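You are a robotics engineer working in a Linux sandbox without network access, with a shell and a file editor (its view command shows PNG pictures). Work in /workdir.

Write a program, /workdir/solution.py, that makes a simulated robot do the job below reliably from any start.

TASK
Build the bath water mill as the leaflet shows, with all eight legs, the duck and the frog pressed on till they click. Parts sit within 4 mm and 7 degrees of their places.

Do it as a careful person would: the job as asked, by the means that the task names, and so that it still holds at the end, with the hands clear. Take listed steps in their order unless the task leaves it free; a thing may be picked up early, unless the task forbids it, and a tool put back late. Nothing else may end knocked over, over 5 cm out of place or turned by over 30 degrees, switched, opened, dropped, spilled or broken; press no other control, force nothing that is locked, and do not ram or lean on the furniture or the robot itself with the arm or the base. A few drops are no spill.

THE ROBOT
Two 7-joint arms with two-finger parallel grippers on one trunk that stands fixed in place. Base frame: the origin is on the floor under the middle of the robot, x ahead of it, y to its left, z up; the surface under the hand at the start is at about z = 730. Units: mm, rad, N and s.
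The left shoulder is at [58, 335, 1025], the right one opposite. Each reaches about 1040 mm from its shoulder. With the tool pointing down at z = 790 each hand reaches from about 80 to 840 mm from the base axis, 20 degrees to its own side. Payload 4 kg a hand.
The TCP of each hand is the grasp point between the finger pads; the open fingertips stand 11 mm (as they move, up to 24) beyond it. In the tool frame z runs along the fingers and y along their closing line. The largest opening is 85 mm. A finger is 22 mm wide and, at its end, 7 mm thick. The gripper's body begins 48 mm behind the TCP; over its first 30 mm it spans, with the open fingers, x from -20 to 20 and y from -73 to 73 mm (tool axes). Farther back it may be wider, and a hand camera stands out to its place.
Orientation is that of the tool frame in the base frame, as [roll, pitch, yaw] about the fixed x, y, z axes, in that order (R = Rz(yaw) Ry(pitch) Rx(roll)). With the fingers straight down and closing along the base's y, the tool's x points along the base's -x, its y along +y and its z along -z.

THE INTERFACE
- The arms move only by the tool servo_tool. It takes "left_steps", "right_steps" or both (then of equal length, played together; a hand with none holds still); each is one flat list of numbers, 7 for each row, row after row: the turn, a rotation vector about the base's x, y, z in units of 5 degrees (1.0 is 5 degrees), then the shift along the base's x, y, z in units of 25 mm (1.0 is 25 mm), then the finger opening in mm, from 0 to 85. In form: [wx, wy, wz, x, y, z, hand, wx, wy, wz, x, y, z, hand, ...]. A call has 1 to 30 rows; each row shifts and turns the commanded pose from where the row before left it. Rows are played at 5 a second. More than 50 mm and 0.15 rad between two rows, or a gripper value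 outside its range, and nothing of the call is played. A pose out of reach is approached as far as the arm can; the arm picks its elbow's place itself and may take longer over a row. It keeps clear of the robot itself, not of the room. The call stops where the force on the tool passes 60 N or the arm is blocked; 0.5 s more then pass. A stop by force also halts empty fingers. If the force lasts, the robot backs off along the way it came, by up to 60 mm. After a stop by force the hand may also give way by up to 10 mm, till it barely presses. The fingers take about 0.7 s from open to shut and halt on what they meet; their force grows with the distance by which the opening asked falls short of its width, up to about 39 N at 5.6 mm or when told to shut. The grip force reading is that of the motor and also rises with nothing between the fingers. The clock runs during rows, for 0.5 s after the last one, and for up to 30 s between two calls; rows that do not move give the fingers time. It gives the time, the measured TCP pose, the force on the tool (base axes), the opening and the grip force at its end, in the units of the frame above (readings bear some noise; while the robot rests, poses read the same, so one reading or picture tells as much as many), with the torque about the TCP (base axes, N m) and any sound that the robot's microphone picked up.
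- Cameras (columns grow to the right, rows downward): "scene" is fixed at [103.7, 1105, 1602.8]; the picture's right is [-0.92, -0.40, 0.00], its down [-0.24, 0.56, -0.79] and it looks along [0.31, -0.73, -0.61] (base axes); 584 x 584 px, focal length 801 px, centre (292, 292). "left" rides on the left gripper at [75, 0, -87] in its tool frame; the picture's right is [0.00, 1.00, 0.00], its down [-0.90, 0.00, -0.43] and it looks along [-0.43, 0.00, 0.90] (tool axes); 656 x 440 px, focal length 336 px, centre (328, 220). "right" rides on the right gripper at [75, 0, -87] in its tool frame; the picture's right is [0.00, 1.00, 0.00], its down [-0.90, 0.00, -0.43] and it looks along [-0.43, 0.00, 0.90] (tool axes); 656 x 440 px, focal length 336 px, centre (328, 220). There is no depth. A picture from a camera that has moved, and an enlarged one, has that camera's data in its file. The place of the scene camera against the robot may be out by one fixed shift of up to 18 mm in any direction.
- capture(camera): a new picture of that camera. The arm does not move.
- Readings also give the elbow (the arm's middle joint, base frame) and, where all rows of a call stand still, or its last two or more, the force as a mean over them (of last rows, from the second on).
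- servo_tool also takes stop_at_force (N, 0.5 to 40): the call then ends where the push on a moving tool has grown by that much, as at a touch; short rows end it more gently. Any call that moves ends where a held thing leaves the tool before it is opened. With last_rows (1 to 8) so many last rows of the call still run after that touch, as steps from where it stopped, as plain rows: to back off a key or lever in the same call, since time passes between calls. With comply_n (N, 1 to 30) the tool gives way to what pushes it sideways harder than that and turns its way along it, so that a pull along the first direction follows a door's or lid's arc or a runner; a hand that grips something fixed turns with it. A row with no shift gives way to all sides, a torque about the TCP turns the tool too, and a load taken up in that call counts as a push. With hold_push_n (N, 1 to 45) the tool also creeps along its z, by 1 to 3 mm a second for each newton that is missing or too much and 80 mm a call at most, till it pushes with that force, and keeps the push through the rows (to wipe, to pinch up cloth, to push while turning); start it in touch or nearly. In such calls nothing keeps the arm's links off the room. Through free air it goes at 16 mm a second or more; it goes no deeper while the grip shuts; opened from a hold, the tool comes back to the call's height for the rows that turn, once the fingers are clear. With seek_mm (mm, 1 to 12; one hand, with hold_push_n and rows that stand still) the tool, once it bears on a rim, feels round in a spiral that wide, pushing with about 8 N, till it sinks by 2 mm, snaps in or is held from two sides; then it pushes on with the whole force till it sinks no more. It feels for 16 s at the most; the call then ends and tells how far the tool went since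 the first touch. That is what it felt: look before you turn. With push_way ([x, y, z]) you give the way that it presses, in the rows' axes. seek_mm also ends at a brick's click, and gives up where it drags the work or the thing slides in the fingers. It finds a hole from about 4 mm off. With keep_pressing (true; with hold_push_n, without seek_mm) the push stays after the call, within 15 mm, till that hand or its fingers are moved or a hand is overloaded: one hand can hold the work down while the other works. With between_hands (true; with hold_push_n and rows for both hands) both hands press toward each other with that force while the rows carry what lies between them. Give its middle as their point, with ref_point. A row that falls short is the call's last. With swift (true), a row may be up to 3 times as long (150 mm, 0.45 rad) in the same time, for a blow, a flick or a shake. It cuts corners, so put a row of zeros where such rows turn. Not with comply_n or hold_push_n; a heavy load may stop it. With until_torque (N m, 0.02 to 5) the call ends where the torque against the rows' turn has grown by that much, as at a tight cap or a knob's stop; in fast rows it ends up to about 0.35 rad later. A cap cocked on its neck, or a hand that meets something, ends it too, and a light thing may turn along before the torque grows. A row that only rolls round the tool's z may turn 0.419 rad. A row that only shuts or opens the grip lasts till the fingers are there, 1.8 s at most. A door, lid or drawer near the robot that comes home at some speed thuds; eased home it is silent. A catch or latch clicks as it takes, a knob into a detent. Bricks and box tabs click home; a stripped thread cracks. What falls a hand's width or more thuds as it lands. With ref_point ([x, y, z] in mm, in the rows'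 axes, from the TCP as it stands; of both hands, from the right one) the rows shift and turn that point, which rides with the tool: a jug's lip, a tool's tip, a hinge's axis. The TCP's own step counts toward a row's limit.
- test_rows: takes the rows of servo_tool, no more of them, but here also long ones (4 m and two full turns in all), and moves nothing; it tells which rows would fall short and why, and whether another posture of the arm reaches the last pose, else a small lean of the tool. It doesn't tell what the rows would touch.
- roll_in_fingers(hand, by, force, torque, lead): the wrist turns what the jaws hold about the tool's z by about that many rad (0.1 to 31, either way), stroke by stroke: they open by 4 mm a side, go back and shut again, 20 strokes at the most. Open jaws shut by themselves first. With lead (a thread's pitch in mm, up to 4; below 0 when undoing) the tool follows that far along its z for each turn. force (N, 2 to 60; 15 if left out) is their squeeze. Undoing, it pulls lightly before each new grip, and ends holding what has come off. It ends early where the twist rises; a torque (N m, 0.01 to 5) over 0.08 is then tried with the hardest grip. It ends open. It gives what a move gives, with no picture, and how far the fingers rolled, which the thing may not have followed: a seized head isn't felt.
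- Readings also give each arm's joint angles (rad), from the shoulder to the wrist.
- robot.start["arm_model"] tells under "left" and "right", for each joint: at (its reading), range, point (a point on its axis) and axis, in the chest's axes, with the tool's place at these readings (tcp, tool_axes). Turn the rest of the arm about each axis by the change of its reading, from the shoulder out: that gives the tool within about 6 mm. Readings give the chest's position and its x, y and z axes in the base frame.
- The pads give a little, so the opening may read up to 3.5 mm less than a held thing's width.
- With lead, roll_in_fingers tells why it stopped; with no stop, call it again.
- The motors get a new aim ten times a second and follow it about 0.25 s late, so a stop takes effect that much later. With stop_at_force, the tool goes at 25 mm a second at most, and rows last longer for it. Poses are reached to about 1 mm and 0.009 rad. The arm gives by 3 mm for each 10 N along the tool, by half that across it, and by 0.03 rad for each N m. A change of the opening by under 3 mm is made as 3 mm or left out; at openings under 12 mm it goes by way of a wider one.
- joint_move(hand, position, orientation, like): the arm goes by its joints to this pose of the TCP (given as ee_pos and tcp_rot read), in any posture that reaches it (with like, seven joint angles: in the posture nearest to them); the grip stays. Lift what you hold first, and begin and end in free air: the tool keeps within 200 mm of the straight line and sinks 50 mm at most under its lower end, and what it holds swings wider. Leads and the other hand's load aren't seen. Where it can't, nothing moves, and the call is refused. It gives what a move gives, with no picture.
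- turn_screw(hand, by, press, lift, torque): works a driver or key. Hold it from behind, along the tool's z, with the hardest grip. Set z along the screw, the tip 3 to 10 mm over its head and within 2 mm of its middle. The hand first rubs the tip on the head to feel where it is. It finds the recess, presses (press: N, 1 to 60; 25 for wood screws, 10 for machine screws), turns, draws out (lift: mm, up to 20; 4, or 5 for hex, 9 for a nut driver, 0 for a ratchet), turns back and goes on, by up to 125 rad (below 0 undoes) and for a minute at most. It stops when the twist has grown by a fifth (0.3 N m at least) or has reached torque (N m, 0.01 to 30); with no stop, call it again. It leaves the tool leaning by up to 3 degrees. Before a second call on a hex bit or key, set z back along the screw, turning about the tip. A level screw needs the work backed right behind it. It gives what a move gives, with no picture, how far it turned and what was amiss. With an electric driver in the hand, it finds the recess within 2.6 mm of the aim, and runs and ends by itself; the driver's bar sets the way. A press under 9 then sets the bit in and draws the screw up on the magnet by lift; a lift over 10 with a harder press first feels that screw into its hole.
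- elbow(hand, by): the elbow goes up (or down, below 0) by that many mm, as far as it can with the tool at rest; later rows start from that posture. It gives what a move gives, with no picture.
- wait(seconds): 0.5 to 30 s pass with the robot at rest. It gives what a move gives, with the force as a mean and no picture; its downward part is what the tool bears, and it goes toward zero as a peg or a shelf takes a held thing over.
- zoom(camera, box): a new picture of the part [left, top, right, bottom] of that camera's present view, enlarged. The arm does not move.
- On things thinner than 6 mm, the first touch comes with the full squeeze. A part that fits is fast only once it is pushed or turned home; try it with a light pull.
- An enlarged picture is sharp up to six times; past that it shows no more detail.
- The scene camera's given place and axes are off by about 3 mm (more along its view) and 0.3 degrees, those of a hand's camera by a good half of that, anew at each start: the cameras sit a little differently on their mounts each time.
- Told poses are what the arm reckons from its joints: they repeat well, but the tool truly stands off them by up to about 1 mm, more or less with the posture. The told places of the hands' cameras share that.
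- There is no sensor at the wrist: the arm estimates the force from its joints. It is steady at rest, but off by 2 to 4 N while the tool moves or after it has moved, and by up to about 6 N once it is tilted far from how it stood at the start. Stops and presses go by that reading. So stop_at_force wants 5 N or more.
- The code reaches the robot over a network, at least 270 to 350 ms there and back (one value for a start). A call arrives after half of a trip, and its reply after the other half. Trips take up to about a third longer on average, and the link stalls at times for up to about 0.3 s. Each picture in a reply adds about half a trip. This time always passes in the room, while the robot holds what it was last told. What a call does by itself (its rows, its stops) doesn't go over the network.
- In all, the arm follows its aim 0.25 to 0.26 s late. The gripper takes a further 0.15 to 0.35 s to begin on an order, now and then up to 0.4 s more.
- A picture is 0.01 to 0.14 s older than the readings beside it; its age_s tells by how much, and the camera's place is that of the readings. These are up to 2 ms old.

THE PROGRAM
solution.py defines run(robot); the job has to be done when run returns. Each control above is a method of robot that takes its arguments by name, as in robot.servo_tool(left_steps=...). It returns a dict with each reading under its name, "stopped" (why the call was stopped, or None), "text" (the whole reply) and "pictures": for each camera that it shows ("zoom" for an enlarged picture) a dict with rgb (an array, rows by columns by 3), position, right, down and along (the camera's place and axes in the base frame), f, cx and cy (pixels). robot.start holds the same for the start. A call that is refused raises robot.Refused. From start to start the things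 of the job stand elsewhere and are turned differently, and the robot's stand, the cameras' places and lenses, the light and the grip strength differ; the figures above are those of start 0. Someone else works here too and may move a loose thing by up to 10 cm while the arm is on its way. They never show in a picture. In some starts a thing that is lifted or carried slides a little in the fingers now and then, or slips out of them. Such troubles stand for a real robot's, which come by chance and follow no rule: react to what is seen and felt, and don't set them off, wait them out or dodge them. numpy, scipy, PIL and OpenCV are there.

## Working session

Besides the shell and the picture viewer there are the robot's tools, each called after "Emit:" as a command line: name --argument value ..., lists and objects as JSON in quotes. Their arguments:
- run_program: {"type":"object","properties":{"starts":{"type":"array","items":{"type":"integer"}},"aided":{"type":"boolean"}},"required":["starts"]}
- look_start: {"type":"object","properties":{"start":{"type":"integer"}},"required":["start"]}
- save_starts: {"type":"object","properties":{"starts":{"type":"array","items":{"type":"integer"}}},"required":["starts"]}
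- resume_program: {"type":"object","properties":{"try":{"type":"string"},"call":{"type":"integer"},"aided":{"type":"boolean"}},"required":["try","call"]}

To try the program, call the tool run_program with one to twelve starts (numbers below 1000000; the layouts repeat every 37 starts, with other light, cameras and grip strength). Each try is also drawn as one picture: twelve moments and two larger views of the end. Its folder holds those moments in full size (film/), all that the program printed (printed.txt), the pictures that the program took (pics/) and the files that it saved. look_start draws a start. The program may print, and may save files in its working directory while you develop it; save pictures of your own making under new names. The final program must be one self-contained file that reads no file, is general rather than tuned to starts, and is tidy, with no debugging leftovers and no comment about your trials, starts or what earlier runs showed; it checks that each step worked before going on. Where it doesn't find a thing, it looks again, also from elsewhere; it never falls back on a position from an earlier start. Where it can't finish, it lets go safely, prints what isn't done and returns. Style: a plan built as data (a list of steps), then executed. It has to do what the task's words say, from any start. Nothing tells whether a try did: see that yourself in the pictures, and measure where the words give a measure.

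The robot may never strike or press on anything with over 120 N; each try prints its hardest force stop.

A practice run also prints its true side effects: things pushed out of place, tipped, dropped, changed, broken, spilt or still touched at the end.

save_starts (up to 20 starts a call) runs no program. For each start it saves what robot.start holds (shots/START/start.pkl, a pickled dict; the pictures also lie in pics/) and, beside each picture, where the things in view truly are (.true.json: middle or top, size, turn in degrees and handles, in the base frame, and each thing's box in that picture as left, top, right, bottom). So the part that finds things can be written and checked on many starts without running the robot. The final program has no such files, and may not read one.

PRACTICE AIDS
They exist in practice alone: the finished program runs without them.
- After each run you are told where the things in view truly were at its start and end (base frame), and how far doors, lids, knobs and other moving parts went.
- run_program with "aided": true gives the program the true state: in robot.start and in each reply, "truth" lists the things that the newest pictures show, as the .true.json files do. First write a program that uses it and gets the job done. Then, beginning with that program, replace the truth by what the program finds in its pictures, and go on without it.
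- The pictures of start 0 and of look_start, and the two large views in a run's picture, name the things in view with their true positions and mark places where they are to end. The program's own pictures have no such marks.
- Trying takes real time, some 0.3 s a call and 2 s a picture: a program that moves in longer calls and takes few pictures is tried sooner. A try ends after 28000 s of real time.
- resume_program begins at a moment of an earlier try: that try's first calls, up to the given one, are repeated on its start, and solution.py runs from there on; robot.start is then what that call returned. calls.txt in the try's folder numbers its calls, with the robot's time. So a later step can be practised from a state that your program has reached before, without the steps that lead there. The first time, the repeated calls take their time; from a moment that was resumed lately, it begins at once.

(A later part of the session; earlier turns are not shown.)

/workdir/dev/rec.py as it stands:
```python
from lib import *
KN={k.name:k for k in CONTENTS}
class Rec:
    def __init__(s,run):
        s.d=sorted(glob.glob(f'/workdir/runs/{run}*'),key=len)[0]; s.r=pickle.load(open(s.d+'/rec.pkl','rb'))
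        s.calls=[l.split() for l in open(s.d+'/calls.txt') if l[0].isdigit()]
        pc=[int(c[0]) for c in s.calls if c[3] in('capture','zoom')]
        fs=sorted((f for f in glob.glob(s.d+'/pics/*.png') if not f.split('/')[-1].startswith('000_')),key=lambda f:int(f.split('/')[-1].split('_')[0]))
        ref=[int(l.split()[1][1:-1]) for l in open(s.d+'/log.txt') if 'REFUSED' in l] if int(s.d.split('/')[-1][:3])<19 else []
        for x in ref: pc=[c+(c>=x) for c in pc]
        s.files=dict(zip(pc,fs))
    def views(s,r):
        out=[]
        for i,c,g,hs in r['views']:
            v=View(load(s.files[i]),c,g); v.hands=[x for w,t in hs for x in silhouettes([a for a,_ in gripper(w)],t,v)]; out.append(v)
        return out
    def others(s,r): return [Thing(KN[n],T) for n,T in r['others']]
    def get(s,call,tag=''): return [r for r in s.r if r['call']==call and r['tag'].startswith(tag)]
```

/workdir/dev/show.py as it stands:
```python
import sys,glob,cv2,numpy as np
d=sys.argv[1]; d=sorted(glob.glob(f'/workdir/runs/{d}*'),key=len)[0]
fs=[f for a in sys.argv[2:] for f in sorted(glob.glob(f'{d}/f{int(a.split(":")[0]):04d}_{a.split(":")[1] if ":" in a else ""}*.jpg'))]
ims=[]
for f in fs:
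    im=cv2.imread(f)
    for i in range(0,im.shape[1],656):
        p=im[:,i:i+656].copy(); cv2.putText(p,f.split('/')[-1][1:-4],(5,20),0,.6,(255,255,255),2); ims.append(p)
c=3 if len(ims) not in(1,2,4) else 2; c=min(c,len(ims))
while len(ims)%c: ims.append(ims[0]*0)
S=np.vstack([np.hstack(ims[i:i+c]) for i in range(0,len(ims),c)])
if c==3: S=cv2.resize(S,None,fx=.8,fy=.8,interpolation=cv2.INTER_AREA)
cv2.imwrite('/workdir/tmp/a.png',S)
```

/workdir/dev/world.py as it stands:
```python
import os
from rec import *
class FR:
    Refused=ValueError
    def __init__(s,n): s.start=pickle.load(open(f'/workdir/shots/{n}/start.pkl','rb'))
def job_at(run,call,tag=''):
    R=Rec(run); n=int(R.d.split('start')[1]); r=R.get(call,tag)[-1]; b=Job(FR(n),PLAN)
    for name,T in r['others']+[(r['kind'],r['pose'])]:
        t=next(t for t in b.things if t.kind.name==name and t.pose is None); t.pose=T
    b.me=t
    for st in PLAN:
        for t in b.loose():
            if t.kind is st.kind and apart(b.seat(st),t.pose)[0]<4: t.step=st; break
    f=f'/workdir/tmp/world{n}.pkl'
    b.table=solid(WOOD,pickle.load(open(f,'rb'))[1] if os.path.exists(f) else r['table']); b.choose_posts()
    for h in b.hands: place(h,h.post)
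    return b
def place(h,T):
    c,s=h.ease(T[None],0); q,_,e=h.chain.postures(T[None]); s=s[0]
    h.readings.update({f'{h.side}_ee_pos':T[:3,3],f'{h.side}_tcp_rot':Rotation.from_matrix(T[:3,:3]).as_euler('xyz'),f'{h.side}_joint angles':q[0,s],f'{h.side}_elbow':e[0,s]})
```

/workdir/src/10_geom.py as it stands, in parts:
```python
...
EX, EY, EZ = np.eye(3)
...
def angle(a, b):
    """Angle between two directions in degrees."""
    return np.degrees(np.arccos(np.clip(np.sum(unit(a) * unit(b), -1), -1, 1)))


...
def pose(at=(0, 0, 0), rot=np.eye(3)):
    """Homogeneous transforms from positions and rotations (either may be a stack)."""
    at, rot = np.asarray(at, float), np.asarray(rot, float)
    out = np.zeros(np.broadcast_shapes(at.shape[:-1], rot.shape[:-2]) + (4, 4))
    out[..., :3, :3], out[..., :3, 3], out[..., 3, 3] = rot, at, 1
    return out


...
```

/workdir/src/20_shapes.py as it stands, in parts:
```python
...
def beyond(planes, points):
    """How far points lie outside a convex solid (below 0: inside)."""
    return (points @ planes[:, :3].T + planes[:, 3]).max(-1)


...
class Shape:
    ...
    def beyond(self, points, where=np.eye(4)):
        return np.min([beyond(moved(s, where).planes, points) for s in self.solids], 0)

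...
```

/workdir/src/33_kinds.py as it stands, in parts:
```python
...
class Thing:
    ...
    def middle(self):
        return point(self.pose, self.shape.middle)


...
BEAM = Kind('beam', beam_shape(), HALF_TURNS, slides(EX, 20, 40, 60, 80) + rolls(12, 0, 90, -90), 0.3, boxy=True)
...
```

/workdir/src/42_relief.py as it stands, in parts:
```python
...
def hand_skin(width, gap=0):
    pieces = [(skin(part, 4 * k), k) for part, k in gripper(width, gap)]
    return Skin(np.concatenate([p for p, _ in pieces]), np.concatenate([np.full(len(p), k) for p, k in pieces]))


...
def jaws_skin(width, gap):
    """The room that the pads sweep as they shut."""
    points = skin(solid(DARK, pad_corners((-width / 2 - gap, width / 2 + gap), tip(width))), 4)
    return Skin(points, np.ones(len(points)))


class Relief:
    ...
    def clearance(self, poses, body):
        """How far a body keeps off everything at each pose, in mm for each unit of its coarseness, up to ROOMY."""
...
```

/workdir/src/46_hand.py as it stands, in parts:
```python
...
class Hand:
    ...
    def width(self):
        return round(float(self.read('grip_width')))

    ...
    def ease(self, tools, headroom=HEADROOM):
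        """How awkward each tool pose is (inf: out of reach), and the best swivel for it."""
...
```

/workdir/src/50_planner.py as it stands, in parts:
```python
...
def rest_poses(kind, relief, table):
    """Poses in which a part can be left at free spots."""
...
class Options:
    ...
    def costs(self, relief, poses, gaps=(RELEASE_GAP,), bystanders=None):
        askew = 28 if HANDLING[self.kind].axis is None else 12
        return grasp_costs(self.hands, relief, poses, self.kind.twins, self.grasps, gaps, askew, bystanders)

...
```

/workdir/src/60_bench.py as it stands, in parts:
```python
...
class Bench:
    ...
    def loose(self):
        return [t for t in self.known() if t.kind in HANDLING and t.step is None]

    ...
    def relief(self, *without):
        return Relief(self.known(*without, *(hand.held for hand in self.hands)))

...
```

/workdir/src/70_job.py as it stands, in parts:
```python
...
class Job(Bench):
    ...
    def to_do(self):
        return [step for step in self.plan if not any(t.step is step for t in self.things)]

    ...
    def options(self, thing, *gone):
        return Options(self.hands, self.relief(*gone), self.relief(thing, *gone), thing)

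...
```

Emit:
run_program --starts '[14,20,24,25,21,39,41,43,45,47,49,52]' --aided true

```text
start 14: the program ran to its end; ended at 1866 s after 1019 calls; force stops 0; side effects: none; picture: runs/019_start14/film.png
truly, at the start (base frame, mm): water mill base middle [545.0, 91.0, 744.0], turned -16.0 degrees; yellow notched beam middle [560.0, 370.0, 755.0], turned -90.0 degrees; yellow notched beam middle [610.0, 347.0, 755.0], turned -98.0 degrees; orange paddle wheel middle [556.0, -124.0, 774.0], turned -91.0 degrees; pink paddle wheel middle [555.0, -231.0, 774.0], turned -91.0 degrees; white mill deck middle [660.0, -208.0, 764.0], turned -91.0 degrees; blue mill hopper middle [433.0, -115.0, 766.0], turned -91.0 degrees; blue mill hopper middle [399.0, -207.0, 764.0], turned 76.0 degrees; red mill leg middle [511.0, 520.0, 740.0], turned 173.0 degrees; green mill leg middle [590.0, 519.0, 740.0], turned 45.0 degrees; red mill leg middle [393.0, 478.0, 746.0], turned 109.0 degrees; green mill leg middle [512.0, 394.0, 749.0], turned -54.0 degrees; red mill leg middle [463.0, 326.0, 749.0], turned -28.0 degrees; green mill leg middle [437.0, 421.0, 749.0], turned 47.0 degrees; red mill leg middle [363.0, 333.0, 740.0], turned 87.0 degrees; green mill leg middle [501.0, 196.0, 740.0], turned 86.0 degrees
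truly, at the end (base frame, mm): water mill base middle [544.0, 91.0, 744.0], turned -16.0 degrees; yellow notched beam middle [559.0, 145.0, 813.0], turned 164.0 degrees; yellow notched beam middle [539.0, 75.0, 813.0], turned -16.0 degrees; orange paddle wheel middle [508.0, 122.0, 812.0], turned 164.0 degrees; pink paddle wheel middle [590.0, 99.0, 812.0], turned -16.0 degrees; white mill deck middle [549.0, 111.0, 888.0], turned -16.0 degrees; blue mill hopper middle [605.0, 94.0, 887.0], turned -48.0 degrees; blue mill hopper middle [493.0, 126.0, 887.0], turned -107.0 degrees; red mill leg middle [448.0, 101.0, 777.0], turned -177.0 degrees; green mill leg middle [468.0, 171.0, 851.0], turned 67.0 degrees; red mill leg middle [651.0, 119.0, 777.0], turned 28.0 degrees; green mill leg middle [631.0, 49.0, 851.0], turned 68.0 degrees; red mill leg middle [468.0, 170.0, 777.0], turned -58.0 degrees; green mill leg middle [650.0, 119.0, 851.0], turned 85.0 degrees; red mill leg middle [631.0, 49.0, 777.0], turned -173.0 degrees; green mill leg middle [448.0, 101.0, 851.0], turned 12.0 degrees
17 done; Step 2: the red leg slipped out. Step 5: no free way for the right hand. Step 5: no free way for the right hand. Step 5: no free way for the right hand. Step 5: no free way for the right hand. Step 5: the green leg slipped out. The mill is built.  frog 0.74 yaw -0.4 base 0.2 [1866 c1019] END real 1315

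start 20: the program ran to its end; ended at 1915 s after 1012 calls; force stops 0; side effects: none; picture: runs/019_start20/film.png
truly, at the start (base frame, mm): water mill base middle [438.0, 35.0, 744.0], turned 95.0 degrees; yellow notched beam middle [510.0, 320.0, 755.0], turned -90.0 degrees; yellow notched beam middle [575.0, 320.0, 755.0], turned -90.0 degrees; orange paddle wheel middle [517.0, -180.0, 774.0], turned -87.0 degrees; pink paddle wheel middle [523.0, -287.0, 774.0], turned -87.0 degrees; white mill deck middle [626.0, -257.0, 764.0], turned -87.0 degrees; blue mill hopper middle [420.0, -190.0, 764.0], turned -162.0 degrees; blue mill hopper middle [373.0, -297.0, 764.0], turned -97.0 degrees; red mill leg middle [364.0, 439.0, 748.0], turned -91.0 degrees; green mill leg middle [560.0, 469.0, 740.0], turned 158.0 degrees; red mill leg middle [385.0, 348.0, 768.0], turned -90.0 degrees; green mill leg middle [427.0, 366.0, 749.0], turned -40.0 degrees; red mill leg middle [339.0, 318.0, 746.0], turned 111.0 degrees; green mill leg middle [452.0, 442.0, 748.0], turned 67.0 degrees; red mill leg middle [319.0, 265.0, 740.0], turned 123.0 degrees; green mill leg middle [365.0, 219.0, 748.0], turned 60.0 degrees
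truly, at the end (base frame, mm): water mill base middle [440.0, 38.0, 744.0], turned 96.0 degrees; yellow notched beam middle [385.0, 32.0, 813.0], turned -84.0 degrees; yellow notched beam middle [456.0, 40.0, 813.0], turned 96.0 degrees; orange paddle wheel middle [425.0, -6.0, 812.0], turned -84.0 degrees; pink paddle wheel middle [416.0, 79.0, 812.0], turned -84.0 degrees; white mill deck middle [421.0, 36.0, 888.0], turned 96.0 degrees; blue mill hopper middle [427.0, -21.0, 887.0], turned -174.0 degrees; blue mill hopper middle [414.0, 94.0, 887.0], turned -131.0 degrees; red mill leg middle [394.0, -62.0, 777.0], turned -135.0 degrees; green mill leg middle [395.0, -62.0, 851.0], turned -144.0 degrees; green mill leg middle [446.0, 134.0, 851.0], turned -65.0 degrees; red mill leg middle [466.0, -55.0, 777.0], turned -12.0 degrees; green mill leg middle [466.0, -54.0, 851.0], turned 41.0 degrees; red mill leg middle [374.0, 127.0, 777.0], turned -114.0 degrees; green mill leg middle [374.0, 127.0, 851.0], turned 71.0 degrees; yellow duck figure middle [421.0, 36.0, 920.0], turned 96.0 degrees
17 done; Step 2: the left hand fell short. Step 2: the left hand fell short. Step 2: the left hand fell short. Step 2: the left hand fell short. Step 2: the left hand fell short. Step 2: the left hand fell short. Step 2: the left hand fell short. Step 2: the left hand fell short. Step 2: the left hand fell s  frog 0.69 yaw 0.0 base 0.1 [1915 c1012] END real 1371

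start 24: the program ran to its end; ended at 1764 s after 965 calls; force stops 0; side effects: none; picture: runs/019_start24/film.png
truly, at the start (base frame, mm): water mill base middle [555.0, -81.0, 744.0], turned -4.0 degrees; yellow notched beam middle [560.0, 220.0, 755.0], turned -90.0 degrees; yellow notched beam middle [625.0, 220.0, 755.0], turned -90.0 degrees; orange paddle wheel middle [532.0, -286.0, 774.0], turned -81.0 degrees; pink paddle wheel middle [548.0, -391.0, 774.0], turned -81.0 degrees; white mill deck middle [648.0, -352.0, 764.0], turned -81.0 degrees; blue mill hopper middle [396.0, -240.0, 756.0], turned -73.0 degrees; blue mill hopper middle [468.0, -363.0, 755.0], turned 172.0 degrees; red mill leg middle [385.0, 314.0, 740.0], turned 174.0 degrees; green mill leg middle [621.0, 376.0, 740.0], turned 137.0 degrees; red mill leg middle [474.0, 366.0, 740.0], turned -1.0 degrees; green mill leg middle [490.0, 248.0, 768.0], turned -90.0 degrees; red mill leg middle [506.0, 210.0, 748.0], turned 14.0 degrees; green mill leg middle [380.0, 243.0, 740.0], turned -2.0 degrees; red mill leg middle [380.0, 34.0, 741.0], turned -145.0 degrees; green mill leg middle [461.0, 45.0, 741.0], turned 31.0 degrees
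truly, at the end (base frame, mm): water mill base middle [555.0, -81.0, 744.0], turned -4.0 degrees; yellow notched beam middle [553.0, -97.0, 813.0], turned 176.0 degrees; yellow notched beam middle [559.0, -25.0, 813.0], turned -4.0 degrees; orange paddle wheel middle [514.0, -58.0, 812.0], turned -5.0 degrees; pink paddle wheel middle [599.0, -65.0, 812.0], turned -5.0 degrees; white mill deck middle [557.0, -62.0, 888.0], turned -4.0 degrees; blue mill hopper middle [614.0, -67.0, 887.0], turned 67.0 degrees; blue mill hopper middle [499.0, -58.0, 887.0], turned 151.0 degrees; red mill leg middle [459.0, -90.0, 777.0], turned 84.0 degrees; green mill leg middle [464.0, -18.0, 851.0], turned 11.0 degrees; red mill leg middle [464.0, -18.0, 777.0], turned -52.0 degrees; green mill leg middle [654.0, -32.0, 851.0], turned -179.0 degrees; red mill leg middle [648.0, -104.0, 777.0], turned -163.0 degrees; green mill leg middle [648.0, -104.0, 851.0], turned 157.0 degrees; red mill leg middle [654.0, -32.0, 777.0], turned 30.0 degrees; green mill leg middle [459.0, -90.0, 851.0], turned 107.0 degrees
17 done; The mill is built.  frog 0.75 yaw 2.1 base -0.5 [1764 c965] END real 1205

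start 25: the program ran to its end; ended at 1831 s after 740 calls; force stops 0; side effects: none; picture: runs/019_start25/film.png
truly, at the start (base frame, mm): water mill base middle [572.0, 8.0, 744.0], turned 166.0 degrees; yellow notched beam middle [617.0, 269.0, 755.0], turned -91.0 degrees; yellow notched beam middle [660.0, 321.0, 755.0], turned 85.0 degrees; orange paddle wheel middle [615.0, -237.0, 774.0], turned -94.0 degrees; pink paddle wheel middle [561.0, -333.0, 774.0], turned 85.0 degrees; white mill deck middle [735.0, -310.0, 764.0], turned -90.0 degrees; blue mill hopper middle [488.0, -144.0, 747.0], turned -44.0 degrees; blue mill hopper middle [456.0, -310.0, 764.0], turned -155.0 degrees; red mill leg middle [554.0, 380.0, 748.0], turned 38.0 degrees; green mill leg middle [567.0, 425.0, 740.0], turned 114.0 degrees; red mill leg middle [467.0, 318.0, 748.0], turned -161.0 degrees; green mill leg middle [569.0, 328.0, 748.0], turned 62.0 degrees; red mill leg middle [493.0, 419.0, 743.0], turned 176.0 degrees; green mill leg middle [606.0, 417.0, 740.0], turned -54.0 degrees; red mill leg middle [523.0, 108.0, 740.0], turned -104.0 degrees; green mill leg middle [434.0, 227.0, 740.0], turned -80.0 degrees
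truly, at the end (base frame, mm): water mill base middle [572.0, 8.0, 744.0], turned 166.0 degrees; yellow notched beam middle [576.0, 23.0, 814.0], turned -14.0 degrees; yellow notched beam middle [565.0, 200.0, 748.0], turned -104.0 degrees; orange paddle wheel middle [615.0, -237.0, 774.0], turned -94.0 degrees; pink paddle wheel middle [561.0, -333.0, 774.0], turned 85.0 degrees; white mill deck middle [735.0, -310.0, 764.0], turned -90.0 degrees; blue mill hopper middle [488.0, -144.0, 747.0], turned -44.0 degrees; blue mill hopper middle [456.0, -310.0, 764.0], turned -155.0 degrees; red mill leg middle [651.0, -69.0, 777.0], turned -143.0 degrees; green mill leg middle [567.0, 425.0, 740.0], turned 114.0 degrees; red mill leg middle [483.0, 46.0, 777.0], turned 52.0 degrees; green mill leg middle [569.0, 328.0, 748.0], turned 62.0 degrees; red mill leg middle [668.0, 1.0, 777.0], turned -176.0 degrees; green mill leg middle [606.0, 417.0, 740.0], turned -54.0 degrees; red mill leg middle [466.0, -24.0, 777.0], turned -75.0 degrees; green mill leg middle [434.0, 227.0, 740.0], turned -80.0 degrees
5 done; Step 3: the beam slipped out. Step 3: the beam is not where it was. Step 3: the beam is not where it was. Step 3: the beam is not where it was. Step 3: the beam is not where it was. Step 3: the beam is not where it was. Step 3: the beam is not where it was. Step 3: the beam is not where it was. Stop [1831 c740] END real 1229

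start 21: the program ran to its end; ended at 1783 s after 897 calls; force stops 0; side effects: none; picture: runs/019_start21/film.png
truly, at the start (base frame, mm): water mill base middle [430.0, 100.0, 744.0], turned -5.0 degrees; yellow notched beam middle [499.0, 381.0, 755.0], turned -86.0 degrees; yellow notched beam middle [567.0, 334.0, 755.0], turned 87.0 degrees; orange paddle wheel middle [493.0, -121.0, 774.0], turned -88.0 degrees; pink paddle wheel middle [497.0, -228.0, 774.0], turned -88.0 degrees; white mill deck middle [601.0, -199.0, 764.0], turned -88.0 degrees; blue mill hopper middle [410.0, -142.0, 755.0], turned 50.0 degrees; blue mill hopper middle [373.0, -209.0, 766.0], turned -88.0 degrees; red mill leg middle [304.0, 569.0, 741.0], turned 131.0 degrees; green mill leg middle [438.0, 437.0, 748.0], turned 61.0 degrees; red mill leg middle [446.0, 370.0, 748.0], turned -87.0 degrees; green mill leg middle [410.0, 521.0, 740.0], turned 94.0 degrees; red mill leg middle [354.0, 353.0, 748.0], turned 35.0 degrees; green mill leg middle [431.0, 348.0, 768.0], turned -85.0 degrees; red mill leg middle [337.0, 294.0, 746.0], turned 113.0 degrees; green mill leg middle [432.0, 256.0, 748.0], turned 37.0 degrees
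truly, at the end (base frame, mm): water mill base middle [430.0, 100.0, 744.0], turned -5.0 degrees; yellow notched beam middle [429.0, 84.0, 813.0], turned 175.0 degrees; yellow notched beam middle [436.0, 156.0, 813.0], turned -5.0 degrees; orange paddle wheel middle [389.0, 124.0, 812.0], turned 175.0 degrees; pink paddle wheel middle [474.0, 115.0, 812.0], turned 174.0 degrees; white mill deck middle [432.0, 119.0, 888.0], turned -5.0 degrees; blue mill hopper middle [375.0, 125.0, 887.0], turned -144.0 degrees; blue mill hopper middle [490.0, 113.0, 887.0], turned -34.0 degrees; red mill leg middle [334.0, 93.0, 777.0], turned 59.0 degrees; green mill leg middle [523.0, 75.0, 851.0], turned -139.0 degrees; red mill leg middle [524.0, 75.0, 777.0], turned -10.0 degrees; green mill leg middle [334.0, 93.0, 851.0], turned 42.0 degrees; green mill leg middle [530.0, 147.0, 851.0], turned -113.0 degrees; green mill leg middle [341.0, 164.0, 851.0], turned 46.0 degrees; yellow duck figure middle [432.0, 119.0, 920.0], turned -5.0 degrees; green frog figure middle [376.0, 53.0, 766.0], turned -5.0 degrees
17 done; The mill is built.  frog 0.71 yaw -1.1 base -0.2 [1782 c897] END real 1197

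start 39: the program ran to its end; ended at 1927 s after 1012 calls; force stops 0; side effects: none; picture: runs/019_start39/film.png
truly, at the start (base frame, mm): water mill base middle [595.0, 42.0, 744.0], turned 6.0 degrees; yellow notched beam middle [627.0, 340.0, 755.0], turned -83.0 degrees; yellow notched beam middle [681.0, 342.0, 755.0], turned 92.0 degrees; orange paddle wheel middle [611.0, -184.0, 774.0], turned -100.0 degrees; pink paddle wheel middle [593.0, -290.0, 774.0], turned -100.0 degrees; white mill deck middle [700.0, -283.0, 764.0], turned -100.0 degrees; blue mill hopper middle [442.0, -122.0, 756.0], turned 77.0 degrees; blue mill hopper middle [442.0, -222.0, 764.0], turned 1.0 degrees; red mill leg middle [479.0, 314.0, 748.0], turned -32.0 degrees; green mill leg middle [545.0, 449.0, 748.0], turned 22.0 degrees; red mill leg middle [534.0, 409.0, 748.0], turned 25.0 degrees; green mill leg middle [534.0, 332.0, 749.0], turned 58.0 degrees; red mill leg middle [501.0, 466.0, 746.0], turned 45.0 degrees; green mill leg middle [465.0, 404.0, 748.0], turned -19.0 degrees; red mill leg middle [520.0, 260.0, 749.0], turned 60.0 degrees; green mill leg middle [548.0, 219.0, 749.0], turned -83.0 degrees
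truly, at the end (base frame, mm): water mill base middle [595.0, 41.0, 744.0], turned 6.0 degrees; yellow notched beam middle [589.0, 97.0, 813.0], turned -174.0 degrees; yellow notched beam middle [597.0, 25.0, 814.0], turned 6.0 degrees; orange paddle wheel middle [550.0, 56.0, 812.0], turned 7.0 degrees; pink paddle wheel middle [635.0, 65.0, 812.0], turned -174.0 degrees; white mill deck middle [592.0, 60.0, 888.0], turned -174.0 degrees; blue mill hopper middle [535.0, 53.0, 887.0], turned 9.0 degrees; blue mill hopper middle [649.0, 65.0, 887.0], turned 43.0 degrees; red mill leg middle [691.0, 36.0, 777.0], turned -163.0 degrees; green mill leg middle [691.0, 35.0, 851.0], turned -174.0 degrees; red mill leg middle [502.0, 15.0, 777.0], turned 83.0 degrees; green mill leg middle [494.0, 87.0, 851.0], turned 66.0 degrees; red mill leg middle [494.0, 87.0, 777.0], turned 52.0 degrees; green mill leg middle [502.0, 15.0, 851.0], turned -69.0 degrees; green mill leg middle [683.0, 107.0, 851.0], turned -132.0 degrees; yellow duck figure middle [592.0, 60.0, 920.0], turned 7.0 degrees
17 done; Step 5: the green leg slipped out. The mill is built.  frog 0.78 yaw -0.3 base 0.2 [1927 c1010] END real 1318

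start 41: the program ran to its end; ended at 1723 s after 975 calls; force stops 0; side effects: none; picture: runs/019_start41/film.png
truly, at the start (base frame, mm): water mill base middle [519.0, 27.0, 744.0], turned 175.0 degrees; yellow notched beam middle [560.0, 320.0, 755.0], turned -90.0 degrees; yellow notched beam middle [625.0, 320.0, 755.0], turned -90.0 degrees; orange paddle wheel middle [585.0, -190.0, 774.0], turned -94.0 degrees; pink paddle wheel middle [577.0, -297.0, 774.0], turned -94.0 degrees; white mill deck middle [684.0, -280.0, 764.0], turned -94.0 degrees; blue mill hopper middle [427.0, -171.0, 764.0], turned 107.0 degrees; blue mill hopper middle [482.0, -274.0, 764.0], turned 82.0 degrees; red mill leg middle [554.0, 469.0, 741.0], turned 76.0 degrees; green mill leg middle [468.0, 270.0, 748.0], turned -75.0 degrees; red mill leg middle [447.0, 316.0, 748.0], turned 170.0 degrees; green mill leg middle [472.0, 367.0, 748.0], turned -167.0 degrees; red mill leg middle [516.0, 460.0, 746.0], turned 25.0 degrees; green mill leg middle [427.0, 432.0, 748.0], turned 154.0 degrees; red mill leg middle [366.0, 356.0, 740.0], turned 59.0 degrees; green mill leg middle [377.0, 432.0, 740.0], turned -72.0 degrees
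truly, at the end (base frame, mm): water mill base middle [519.0, 27.0, 744.0], turned 175.0 degrees; yellow notched beam middle [513.0, -29.0, 813.0], turned 175.0 degrees; yellow notched beam middle [520.0, 43.0, 813.0], turned -5.0 degrees; orange paddle wheel middle [559.0, 4.0, 812.0], turned -5.0 degrees; pink paddle wheel middle [474.0, 11.0, 812.0], turned 175.0 degrees; white mill deck middle [517.0, 8.0, 888.0], turned 175.0 degrees; blue mill hopper middle [574.0, 2.0, 887.0], turned 8.0 degrees; blue mill hopper middle [459.0, 12.0, 887.0], turned -19.0 degrees; red mill leg middle [419.0, -19.0, 777.0], turned -147.0 degrees; green mill leg middle [615.0, 35.0, 851.0], turned -79.0 degrees; red mill leg middle [608.0, -37.0, 777.0], turned -114.0 degrees; green mill leg middle [608.0, -37.0, 851.0], turned -151.0 degrees; red mill leg middle [426.0, 52.0, 777.0], turned 21.0 degrees; green mill leg middle [426.0, 52.0, 851.0], turned -38.0 degrees; red mill leg middle [615.0, 35.0, 777.0], turned -162.0 degrees; green mill leg middle [419.0, -20.0, 851.0], turned -139.0 degrees
17 done; Step 4: the pink wheel is not to be seen in the fingers. Step 4: the pink wheel is not where it was. The mill is built.  frog 0.67 yaw -1.5 base -0.4 [1722 c973] END real 1188

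start 43: the program ran to its end; ended at 1558 s after 863 calls; force stops 0; side effects: none; picture: runs/019_start43/film.png
truly, at the start (base frame, mm): water mill base middle [578.0, -9.0, 744.0], turned -95.0 degrees; yellow notched beam middle [558.0, 271.0, 755.0], turned -97.0 degrees; yellow notched beam middle [622.0, 263.0, 755.0], turned -97.0 degrees; orange paddle wheel middle [550.0, -227.0, 774.0], turned -90.0 degrees; pink paddle wheel middle [550.0, -334.0, 774.0], turned -90.0 degrees; white mill deck middle [655.0, -310.0, 764.0], turned -90.0 degrees; blue mill hopper middle [423.0, -165.0, 756.0], turned -49.0 degrees; blue mill hopper middle [352.0, -280.0, 747.0], turned -157.0 degrees; red mill leg middle [421.0, 358.0, 748.0], turned 61.0 degrees; green mill leg middle [513.0, 390.0, 748.0], turned 17.0 degrees; red mill leg middle [437.0, 314.0, 768.0], turned -97.0 degrees; green mill leg middle [523.0, 323.0, 749.0], turned -13.0 degrees; red mill leg middle [467.0, 416.0, 747.0], turned 127.0 degrees; green mill leg middle [471.0, 357.0, 749.0], turned -26.0 degrees; red mill leg middle [382.0, 127.0, 741.0], turned 45.0 degrees; green mill leg middle [473.0, 160.0, 748.0], turned -118.0 degrees
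truly, at the end (base frame, mm): water mill base middle [578.0, -9.0, 744.0], turned -95.0 degrees; yellow notched beam middle [562.0, -7.0, 813.0], turned 85.0 degrees; yellow notched beam middle [634.0, -14.0, 813.0], turned 85.0 degrees; orange paddle wheel middle [602.0, 33.0, 812.0], turned 85.0 degrees; pink paddle wheel middle [593.0, -53.0, 812.0], turned -95.0 degrees; white mill deck middle [599.0, -11.0, 888.0], turned -95.0 degrees; blue mill hopper middle [603.0, 47.0, 887.0], turned -123.0 degrees; blue mill hopper middle [594.0, -69.0, 887.0], turned 33.0 degrees; red mill leg middle [554.0, -102.0, 777.0], turned 151.0 degrees; green mill leg middle [571.0, 87.0, 851.0], turned 91.0 degrees; green mill leg middle [642.0, 81.0, 851.0], turned 103.0 degrees; red mill leg middle [570.0, 87.0, 777.0], turned 167.0 degrees; green mill leg middle [554.0, -102.0, 851.0], turned -160.0 degrees; red mill leg middle [626.0, -108.0, 777.0], turned -83.0 degrees; green mill leg middle [626.0, -108.0, 851.0], turned -93.0 degrees; yellow duck figure middle [599.0, -11.0, 920.0], turned -95.0 degrees
17 done; Step 8: the duck is not held fit for its seat. The mill is built.  frog 0.79 yaw 0.3 base 0.1 [1557 c863] END real 1078

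start 45: the program ran to its end; ended at 1689 s after 927 calls; force stops 0; side effects: none; picture: runs/019_start45/film.png
truly, at the start (base frame, mm): water mill base middle [678.0, 91.0, 744.0], turned -33.0 degrees; yellow notched beam middle [644.0, 429.0, 755.0], turned -87.0 degrees; yellow notched beam middle [725.0, 488.0, 755.0], turned -91.0 degrees; orange paddle wheel middle [676.0, -155.0, 774.0], turned -95.0 degrees; pink paddle wheel middle [666.0, -261.0, 774.0], turned -95.0 degrees; white mill deck middle [773.0, -247.0, 764.0], turned -95.0 degrees; blue mill hopper middle [535.0, -121.0, 765.0], turned 143.0 degrees; blue mill hopper middle [546.0, -226.0, 766.0], turned -95.0 degrees; red mill leg middle [586.0, 360.0, 748.0], turned 88.0 degrees; green mill leg middle [572.0, 452.0, 748.0], turned -9.0 degrees; red mill leg middle [605.0, 518.0, 742.0], turned 19.0 degrees; green mill leg middle [522.0, 473.0, 748.0], turned 100.0 degrees; red mill leg middle [587.0, 319.0, 749.0], turned 35.0 degrees; green mill leg middle [466.0, 279.0, 741.0], turned 57.0 degrees; red mill leg middle [473.0, 393.0, 740.0], turned 106.0 degrees; green mill leg middle [472.0, 226.0, 741.0], turned -161.0 degrees
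truly, at the end (base frame, mm): water mill base middle [678.0, 91.0, 744.0], turned -33.0 degrees; yellow notched beam middle [709.0, 138.0, 813.0], turned -33.0 degrees; yellow notched beam middle [670.0, 77.0, 813.0], turned 147.0 degrees; orange paddle wheel middle [654.0, 131.0, 812.0], turned -33.0 degrees; pink paddle wheel middle [725.0, 84.0, 812.0], turned 147.0 degrees; white mill deck middle [689.0, 107.0, 888.0], turned -33.0 degrees; blue mill hopper middle [738.0, 76.0, 887.0], turned 150.0 degrees; blue mill hopper middle [640.0, 138.0, 887.0], turned -13.0 degrees; red mill leg middle [629.0, 190.0, 777.0], turned 99.0 degrees; green mill leg middle [590.0, 129.0, 851.0], turned 100.0 degrees; red mill leg middle [590.0, 130.0, 777.0], turned 121.0 degrees; green mill leg middle [749.0, 25.0, 851.0], turned -159.0 degrees; red mill leg middle [749.0, 26.0, 777.0], turned 126.0 degrees; green mill leg middle [630.0, 190.0, 851.0], turned 172.0 degrees; red mill leg middle [788.0, 86.0, 777.0], turned -153.0 degrees; green mill leg middle [789.0, 86.0, 851.0], turned 160.0 degrees
17 done; Step 2: the red leg slipped out. The mill is built.  frog 0.81 yaw -1.0 base 0.1 [1688 c925] END real 1129

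start 47: the program ran to its end; ended at 1598 s after 892 calls; force stops 0; side effects: none; picture: runs/019_start47/film.png
truly, at the start (base frame, mm): water mill base middle [472.0, 23.0, 744.0], turned 33.0 degrees; yellow notched beam middle [460.0, 320.0, 755.0], turned -90.0 degrees; yellow notched beam middle [506.0, 383.0, 755.0], turned -88.0 degrees; orange paddle wheel middle [440.0, -196.0, 774.0], turned -87.0 degrees; pink paddle wheel middle [445.0, -303.0, 774.0], turned -87.0 degrees; white mill deck middle [549.0, -273.0, 764.0], turned -87.0 degrees; blue mill hopper middle [317.0, -195.0, 766.0], turned -87.0 degrees; blue mill hopper middle [295.0, -272.0, 764.0], turned -110.0 degrees; red mill leg middle [297.0, 376.0, 746.0], turned 178.0 degrees; green mill leg middle [307.0, 431.0, 748.0], turned -29.0 degrees; red mill leg middle [438.0, 507.0, 741.0], turned -122.0 degrees; green mill leg middle [401.0, 331.0, 748.0], turned 166.0 degrees; red mill leg middle [335.0, 292.0, 768.0], turned -90.0 degrees; green mill leg middle [390.0, 292.0, 768.0], turned -90.0 degrees; red mill leg middle [266.0, 254.0, 741.0], turned 177.0 degrees; green mill leg middle [284.0, 185.0, 743.0], turned -93.0 degrees
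truly, at the end (base frame, mm): water mill base middle [472.0, 23.0, 744.0], turned 33.0 degrees; yellow notched beam middle [442.0, 70.0, 813.0], turned 32.0 degrees; yellow notched beam middle [481.0, 9.0, 813.0], turned -147.0 degrees; orange paddle wheel middle [426.0, 16.0, 812.0], turned 32.0 degrees; pink paddle wheel middle [498.0, 63.0, 812.0], turned 33.0 degrees; white mill deck middle [461.0, 39.0, 888.0], turned 32.0 degrees; blue mill hopper middle [412.0, 8.0, 887.0], turned -69.0 degrees; blue mill hopper middle [510.0, 70.0, 887.0], turned 116.0 degrees; red mill leg middle [362.0, 19.0, 777.0], turned 65.0 degrees; green mill leg middle [401.0, -42.0, 851.0], turned -67.0 degrees; green mill leg middle [522.0, 121.0, 851.0], turned 68.0 degrees; red mill leg middle [561.0, 61.0, 777.0], turned -119.0 degrees; green mill leg middle [561.0, 61.0, 851.0], turned 133.0 degrees; red mill leg middle [401.0, -42.0, 777.0], turned 119.0 degrees; green mill leg middle [362.0, 19.0, 851.0], turned 13.0 degrees; yellow duck figure middle [461.0, 39.0, 920.0], turned 32.0 degrees
17 done; The mill is built.  frog 0.65 yaw 1.1 base -0.4 [1598 c892] END real 1140

start 49: the program ran to its end; ended at 1643 s after 922 calls; force stops 0; side effects: none; picture: runs/019_start49/film.png
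truly, at the start (base frame, mm): water mill base middle [512.0, -66.0, 744.0], turned -85.0 degrees; yellow notched beam middle [610.0, 220.0, 755.0], turned -90.0 degrees; yellow notched beam middle [682.0, 153.0, 755.0], turned 89.0 degrees; orange paddle wheel middle [600.0, -277.0, 774.0], turned -90.0 degrees; pink paddle wheel middle [600.0, -384.0, 774.0], turned -90.0 degrees; white mill deck middle [705.0, -360.0, 764.0], turned -90.0 degrees; blue mill hopper middle [440.0, -240.0, 764.0], turned -89.0 degrees; blue mill hopper middle [477.0, -360.0, 766.0], turned -90.0 degrees; red mill leg middle [515.0, 294.0, 748.0], turned 35.0 degrees; green mill leg middle [399.0, 293.0, 741.0], turned -13.0 degrees; red mill leg middle [462.0, 193.0, 749.0], turned 1.0 degrees; green mill leg middle [407.0, 418.0, 741.0], turned -36.0 degrees; red mill leg middle [515.0, 186.0, 749.0], turned -27.0 degrees; green mill leg middle [543.0, 232.0, 749.0], turned 95.0 degrees; red mill leg middle [459.0, 139.0, 748.0], turned 55.0 degrees; green mill leg middle [540.0, 136.0, 768.0], turned -90.0 degrees
truly, at the end (base frame, mm): water mill base middle [513.0, -66.0, 744.0], turned -85.0 degrees; yellow notched beam middle [497.0, -67.0, 813.0], turned -85.0 degrees; yellow notched beam middle [569.0, -61.0, 813.0], turned 95.0 degrees; orange paddle wheel middle [529.0, -22.0, 812.0], turned -85.0 degrees; pink paddle wheel middle [536.0, -106.0, 812.0], turned 95.0 degrees; white mill deck middle [533.0, -64.0, 888.0], turned 95.0 degrees; blue mill hopper middle [528.0, -5.0, 887.0], turned 20.0 degrees; blue mill hopper middle [539.0, -122.0, 887.0], turned 34.0 degrees; red mill leg middle [577.0, -156.0, 777.0], turned 86.0 degrees; green mill leg middle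 [505.0, -162.0, 851.0], turned -76.0 degrees; red mill leg middle [505.0, -162.0, 777.0], turned 147.0 degrees; green mill leg middle [561.0, 34.0, 851.0], turned 175.0 degrees; red mill leg middle [489.0, 27.0, 777.0], turned 148.0 degrees; green mill leg middle [488.0, 28.0, 851.0], turned 59.0 degrees; red mill leg middle [560.0, 34.0, 777.0], turned -75.0 degrees; green mill leg middle [577.0, -155.0, 851.0], turned -44.0 degrees
17 done; The mill is built.  frog 0.76 yaw 0.9 base 0.0 [1643 c921] END real 1190

start 52: the program ran to its end; ended at 1423 s after 837 calls; force stops 0; side effects: none; picture: runs/019_start52/film.png
truly, at the start (base frame, mm): water mill base middle [578.0, 4.0, 744.0], turned -13.0 degrees; yellow notched beam middle [610.0, 320.0, 755.0], turned -90.0 degrees; yellow notched beam middle [675.0, 320.0, 755.0], turned -90.0 degrees; orange paddle wheel middle [603.0, -185.0, 774.0], turned -85.0 degrees; pink paddle wheel middle [613.0, -291.0, 774.0], turned -85.0 degrees; white mill deck middle [767.0, -320.0, 761.0], turned -73.0 degrees; blue mill hopper middle [455.0, -147.0, 764.0], turned 93.0 degrees; blue mill hopper middle [425.0, -322.0, 747.0], turned 126.0 degrees; red mill leg middle [490.0, 514.0, 741.0], turned 69.0 degrees; green mill leg middle [548.0, 548.0, 741.0], turned -87.0 degrees; red mill leg middle [465.0, 350.0, 749.0], turned -178.0 degrees; green mill leg middle [498.0, 401.0, 748.0], turned 168.0 degrees; red mill leg middle [602.0, 467.0, 742.0], turned 24.0 degrees; green mill leg middle [539.0, 327.0, 748.0], turned 43.0 degrees; red mill leg middle [414.0, 247.0, 740.0], turned 145.0 degrees; green mill leg middle [418.0, 352.0, 740.0], turned -50.0 degrees
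truly, at the end (base frame, mm): water mill base middle [579.0, 4.0, 744.0], turned -13.0 degrees; yellow notched beam middle [575.0, -12.0, 813.0], turned 167.0 degrees; yellow notched beam middle [591.0, 59.0, 813.0], turned 167.0 degrees; orange paddle wheel middle [541.0, 35.0, 812.0], turned -13.0 degrees; pink paddle wheel middle [624.0, 14.0, 812.0], turned -13.0 degrees; white mill deck middle [583.0, 23.0, 888.0], turned -13.0 degrees; blue mill hopper middle [640.0, 10.0, 887.0], turned 15.0 degrees; blue mill hopper middle [527.0, 36.0, 887.0], turned -157.0 degrees; red mill leg middle [668.0, -33.0, 777.0], turned 154.0 degrees; green mill leg middle [684.0, 38.0, 851.0], turned 42.0 degrees; red mill leg middle [482.0, 10.0, 777.0], turned -64.0 degrees; green mill leg middle [498.0, 80.0, 851.0], turned -144.0 degrees; green mill leg middle [482.0, 9.0, 851.0], turned -112.0 degrees; red mill leg middle [499.0, 80.0, 777.0], turned -68.0 degrees; green mill leg middle [668.0, -33.0, 851.0], turned 176.0 degrees; yellow duck figure middle [583.0, 23.0, 920.0], turned -13.0 degrees
17 done; The mill is built.  frog 0.67 yaw 0.3 base 0.1 [1423 c837] END real 1098
```

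```bash
cd /workdir && n=$(grep -n "slipped" runs/019_start25/log.txt | head -1 | cut -d: -f1); tail -n +$((n-7)) runs/019_start25/log.txt | sed -E 's/^\[[0-9]+ c([0-9]+)\] */\1 /; s/\[ +/[/g; s/ +/ /g; s/STOCK.*(bea:[^h]*)hop.*/STOCK \1/' | cut -c1-200 | head -50
```

```text
246 inspect-refine beam 0.79/467 mv=[-0.6 0.6 -0.5] turn=1 z=[-0.01, -0.0, 1.0] true[hed beam] d=[0.4 0. 0.7] tilt=0 yaw=85.0
246 MOVE beam: left beam at [660.4 321. 755.7] z1.0 cost 0.5 w18 gap 10.0 tilt 1 lean 0 rest None
249 confirm 0.60/224 mv=[-0.1 -0.5 0.1] rot=[0.2 0.2 -0. ] true[hed beam] d=[0.3 -0.5 0.8] tilt=0 yaw=85.0
249 confirm-refine beam 0.60/223 mv=[-0.1 -0.6 0.1] turn=0 z=[-0.01, -0.0, 1.0] true[hed beam] d=[0.3 -0.6 0.7] tilt=0 yaw=85.0
255 shut 18.0 F [2.3 1.3 -1.1]
258 measure 0.80/91 mv=[-0.3 -0.5 -0.8] rot=[-0.1 0. -0.1] true[hed beam] d=[0.3 0.6 -0.5] tilt=0 yaw=84.0
259 ! left joint_move stopped (left hand): the held thing left the tool; the commanded pose [578.9 126.6 870.1] [0.7 0. -0.7]
Step 3: the beam slipped out.
300 STOCK bea:[618, 269, 756] 
307 inspect-refine beam 0.65/333 mv=[-0.1 0.5 -0.6] turn=0 z=[-0.97, 0.25, 0.04] true[hed beam] d=[0.3 0.3 0.4] tilt=90 yaw=-104.0
307 inspect-refine green leg 0.94/231 mv=[-0.5 0.2 -0.6] turn=1 z=[0.88, -0.48, 0.01] true[mill leg] d=[1.6 0.4 0. ] tilt=90 yaw=62.0
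307 inspect-refine beam 0.82/522 mv=[-0.3 1.1 0.6] turn=1 z=[-0.01, 0.0, 1.0] true[hed beam] d=[0.6 1.3 1.9] tilt=0 yaw=-91.0
307 MOVE beam: left beam at [617.6 270.3 756.9] z1.0 cost 2.2 w18 gap 7.0 tilt 25 lean 25 rest None
311 watch 0.86/885 mv=[1.1 0.6 -0. ] rot=[0. -0. -0.] [0. 0. -0.1 -1. 0.2 -0.6]
315 confirm 0.73/244 mv=[-0.1 -0.8 0.1] rot=[-0.7 -0.6 0. ] true[hed beam] d=[0.5 0.5 1.9] tilt=0 yaw=-91.0
315 confirm-refine beam 0.76/245 mv=[-0.1 -0.9 0. ] turn=1 z=[-0.02, 0.02, 1.0] true[hed beam] d=[0.5 0.4 1.9] tilt=0 yaw=-91.0
321 shut 18.0 F [2.2 -1. 1.8]
324 measure 0.61/123 mv=[0.2 0.6 -0.6] rot=[0.1 -0.3 -0.4] true[hed beam] d=[0.7 0.6 0.8] tilt=1 yaw=-92.0
330 watch 0.89/598 mv=[-0. -0.1 0. ] rot=[-0. -0. -0.1] [-0.1 -0.1 -0.4 0. -0.3 0.3]
330 measure 0.74/331 mv=[0.2 -0.1 -1.1] rot=[0.6 0.7 -0.3] true[hed beam] d=[0.7 0.5 0.2] tilt=1 yaw=-14.0
333 watch 0.90/562 mv=[-0.1 -0.1 -0. ] rot=[-0. -0. -0.1] [-0.2 -0.1 -0.3 0.1 -0.4 0.3]
333 measure 0.75/340 mv=[0.1 0.3 -1.1] rot=[0.6 0.6 -0.3] true[hed beam] d=[0.4 -0.2 0.4] tilt=0 yaw=-14.0
334 ! left servo_tool stopped in row 13 (left hand): the force on the tool changed by as muc [501.7 41.6 831. ] [1.7 0.5 0.8]
334 let go at [501.7 41.6 831. ] F [1.7 0.5 0.8] part [-0.1 -16.7 67.4]
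342 watch 0.88/675 mv=[-0.2 0.2 -0. ] rot=[-0. -0. -0.1] [-0.1 0. -0. 0.2 -0.3 0.1]
342 check 0.81/501 mv=[0.1 -0.1 0.4] rot=[0.5 -0.2 -0.1] true[hed beam] d=[0.4 0.6 -0.1] tilt=0 yaw=-14.0
342 DONE beam local [-0.1 -16.1 66.7] err [0.4 0.6] todo 12 cpu 102 real 670
348 inspect-refine green leg 0.81/132 mv=[-0.7 0.8 -0.4] turn=2 z=[0.18, -0.98, -0.0] true[mill leg] d=[1.4 0.6 0.1] tilt=90 yaw=-80.0
348 inspect-refine green leg 0.96/212 mv=[-0. 0.1 -0.2] turn=5 z=[0.88, -0.48, 0.01] true[mill leg] d=[1.6 0.5 -0.2] tilt=90 yaw=62.0
348 inspect-refine beam 0.87/519 mv=[0.4 -0.5 -0.9] turn=1 z=[-0.97, 0.25, 0.02] true[hed beam] d=[0.7 -0.2 -0.5] tilt=90 yaw=-104.0
348 MOVE push beam
350 shut 0.0 F [2. -0.2 -1. ]
358 pushed [602.8 236.9 747.5]
364 inspect-refine green leg 0.93/251 mv=[0.1 0.1 0.1] turn=4 z=[0.88, -0.48, -0.0] true[mill leg] d=[1.7 0.6 -0.1] tilt=90 yaw=62.0
364 inspect-refine beam 0.01/481 mv=[1.3 6.4 0.1] turn=5 z=[-0.95, 0.29, -0.06] 
Step 3: the beam is not where it was.
402 STOCK bea:[576, 25, 814] 
408 inspect-refine green leg 0.74/127 mv=[-2.1 -2.1 -5.1] turn=7 z=[0.12, -0.99, -0.06] true[mill leg] d=[-0.9 -0.9 -3.4] tilt=90 yaw=-80.0
408 inspect-refine green leg 0.91/203 mv=[-0.6 0.3 -0.2] turn=1 z=[0.88, -0.48, 0.01] true[mill leg] d=[1.7 0.7 -0.3] tilt=90 yaw=62.0
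408 inspect-refine beam 0.86/495 mv=[0.3 0.2 -0.8] turn=0 z=[-0.97, 0.25, 0.01] true[hed beam] d=[0.5 0.2 -0.1] tilt=90 yaw=-104.0
408 MOVE push beam
410 shut 0.0 F [1.1 -0.2 -0.4]
418 pushed [602.3 237. 747.9]
424 inspect-refine green leg 0.89/244 mv=[0. 0.4 0.1] turn=7 z=[0.88, -0.48, 0.01] true[mill leg] d=[1.7 1.1 -0.2] tilt=90 yaw=62.0
424 inspect-refine beam -0.01/544 mv=[-13.7 1.3 7.4] turn=11 z=[-0.95, 0.24, 0.2] 
Step 3: the beam is not where it was.
463 STOCK bea:[576, 24, 814] 
469 inspect-refine green leg 0.81/127 mv=[-2.1 -0.3 -2.7] turn=4 z=[0.14, -0.99, -0.04] true[mill leg] d=[-0.2 -0.3 -2.2] tilt=90 yaw=-80.0
469 inspect-refine green leg 0.92/210 mv=[-0.5 0.5 0. ] turn=4 z=[0.88, -0.48, 0.01] true[mill leg] d=[1.7 0.7 0.2] tilt=90 yaw=62.0
469 inspect-refine beam 0.82/480 mv=[0.5 0.7 -0.9] turn=2 z=[-0.97, 0.25, 0.02] true[hed beam] d=[0.5 0.4 0.2] tilt=90 yaw=-104.0
```

```bash
cd /workdir/dev && cat > o5.py <<'E'
from world import *
b=job_at('019_start25',348,'inspectbea'); t=b.me; print(t.middle,t.pose)
st=[s for s in b.to_do() if s.kind is t.kind][0]
o=b.options(t); G=o.grasps
for k in np.flatnonzero(G.width==72):
    T=t.pose@BEAM.twins@G.pose[k]
    print(k,o.picks[:,0,k],angle(T[:,:3,2],-EZ),[b.relief().clearance(T,hand_skin(72,g)) for g in(2.5,4.5)],b.relief(t).clearance(T,jaws_skin(72,2.5)),[h.ease(T)[0] for h in b.hands])
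print('finite',[(int(k),int(G.width[k])) for k in np.flatnonzero(np.isfinite(o.picks).any((0,1)))])
rests=rest_poses(BEAM,o.without,b.table); H=o.costs(o.without,rests)[0]
print(len(rests),(rests[:,2,2]>.9).sum(),[(np.isfinite(H[:,m][...,G.width==72]).any((0,2))).sum() for m in(rests[:,2,2]>.9,rests[:,2,2]<.9)])
print([(u.kind.name,u.middle) for u in b.loose() if t.shape.beyond(u.middle[None],t.pose)<70])
E
python o5.py; python show.py 019_start25 348:inspectbea
```

```text
[565.7  199.81 747.51] [[  0.25  -0.02  -0.97 582.49]
 [  0.97   0.01   0.25 195.46]
 [  0.01  -1.     0.02 747.16]
 [  0.     0.     0.     1.  ]]
210 [inf inf] [ 53.84 123.84] [array([ -7.91, -81.61]), array([-10.56, -81.61])] [  4.5  -66.68] [array([inf, inf]), array([ 0., inf])]
211 [inf inf] [ 53.84 123.84] [array([  1.  , -98.85]), array([-10.56, -98.85])] [  4.5  -66.68] [array([inf, inf]), array([ 0., inf])]
212 [inf inf] [ 53.84 123.84] [array([ -8.48, -81.06]), array([-17.88, -81.06])] [  3.48 -65.01] [array([inf, inf]), array([ 0., inf])]
213 [inf inf] [ 53.84 123.84] [array([  1.  , -98.29]), array([-17.88, -98.29])] [  3.48 -65.01] [array([inf, inf]), array([ 0., inf])]
214 [inf inf] [ 43.84 133.84] [array([  1.  , -94.72]), array([-10.78, -94.72])] [  4.5  -73.31] [array([0.46,  inf]), array([ 0., inf])]
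215 [inf inf] [ 43.84 133.84] [array([   1.  , -106.11]), array([ -10.78, -106.11])] [  4.5  -73.31] [array([0.46,  inf]), array([ 0., inf])]
216 [inf inf] [ 43.84 133.84] [array([  1.  , -94.38]), array([-12.94, -94.38])] [  4.5  -66.07] [array([0.45,  inf]), array([ 0., inf])]
217 [inf inf] [ 43.84 133.84] [array([   1.  , -105.42]), array([ -12.94, -105.42])] [  4.5  -66.07] [array([0.45,  inf]), array([ 0., inf])]
218 [inf inf] [ 33.84 143.84] [array([   1. , -105.2]), array([ -10.68, -105.2 ])] [  4.5  -79.27] [array([0.19,  inf]), array([ 0., inf])]
219 [inf inf] [ 33.84 143.84] [array([   1.  , -115.75]), array([ -10.68, -115.75])] [  4.5  -79.27] [array([0.19,  inf]), array([ 0., inf])]
220 [inf inf] [ 33.84 143.84] [array([   0. , -104.8]), array([ -13.16, -104.8 ])] [  4.5  -76.85] [array([0.19,  inf]), array([ 0., inf])]
221 [inf inf] [ 33.84 143.84] [array([   0.  , -114.95]), array([ -13.16, -114.95])] [  4.5  -76.85] [array([0.19,  inf]), array([ 0., inf])]
finite []
57 30 [np.int64(30), np.int64(20)]
[('beam', array([565.7 , 199.81, 747.51])), ('green leg', array([570.62, 328.51, 747.78]))]
```

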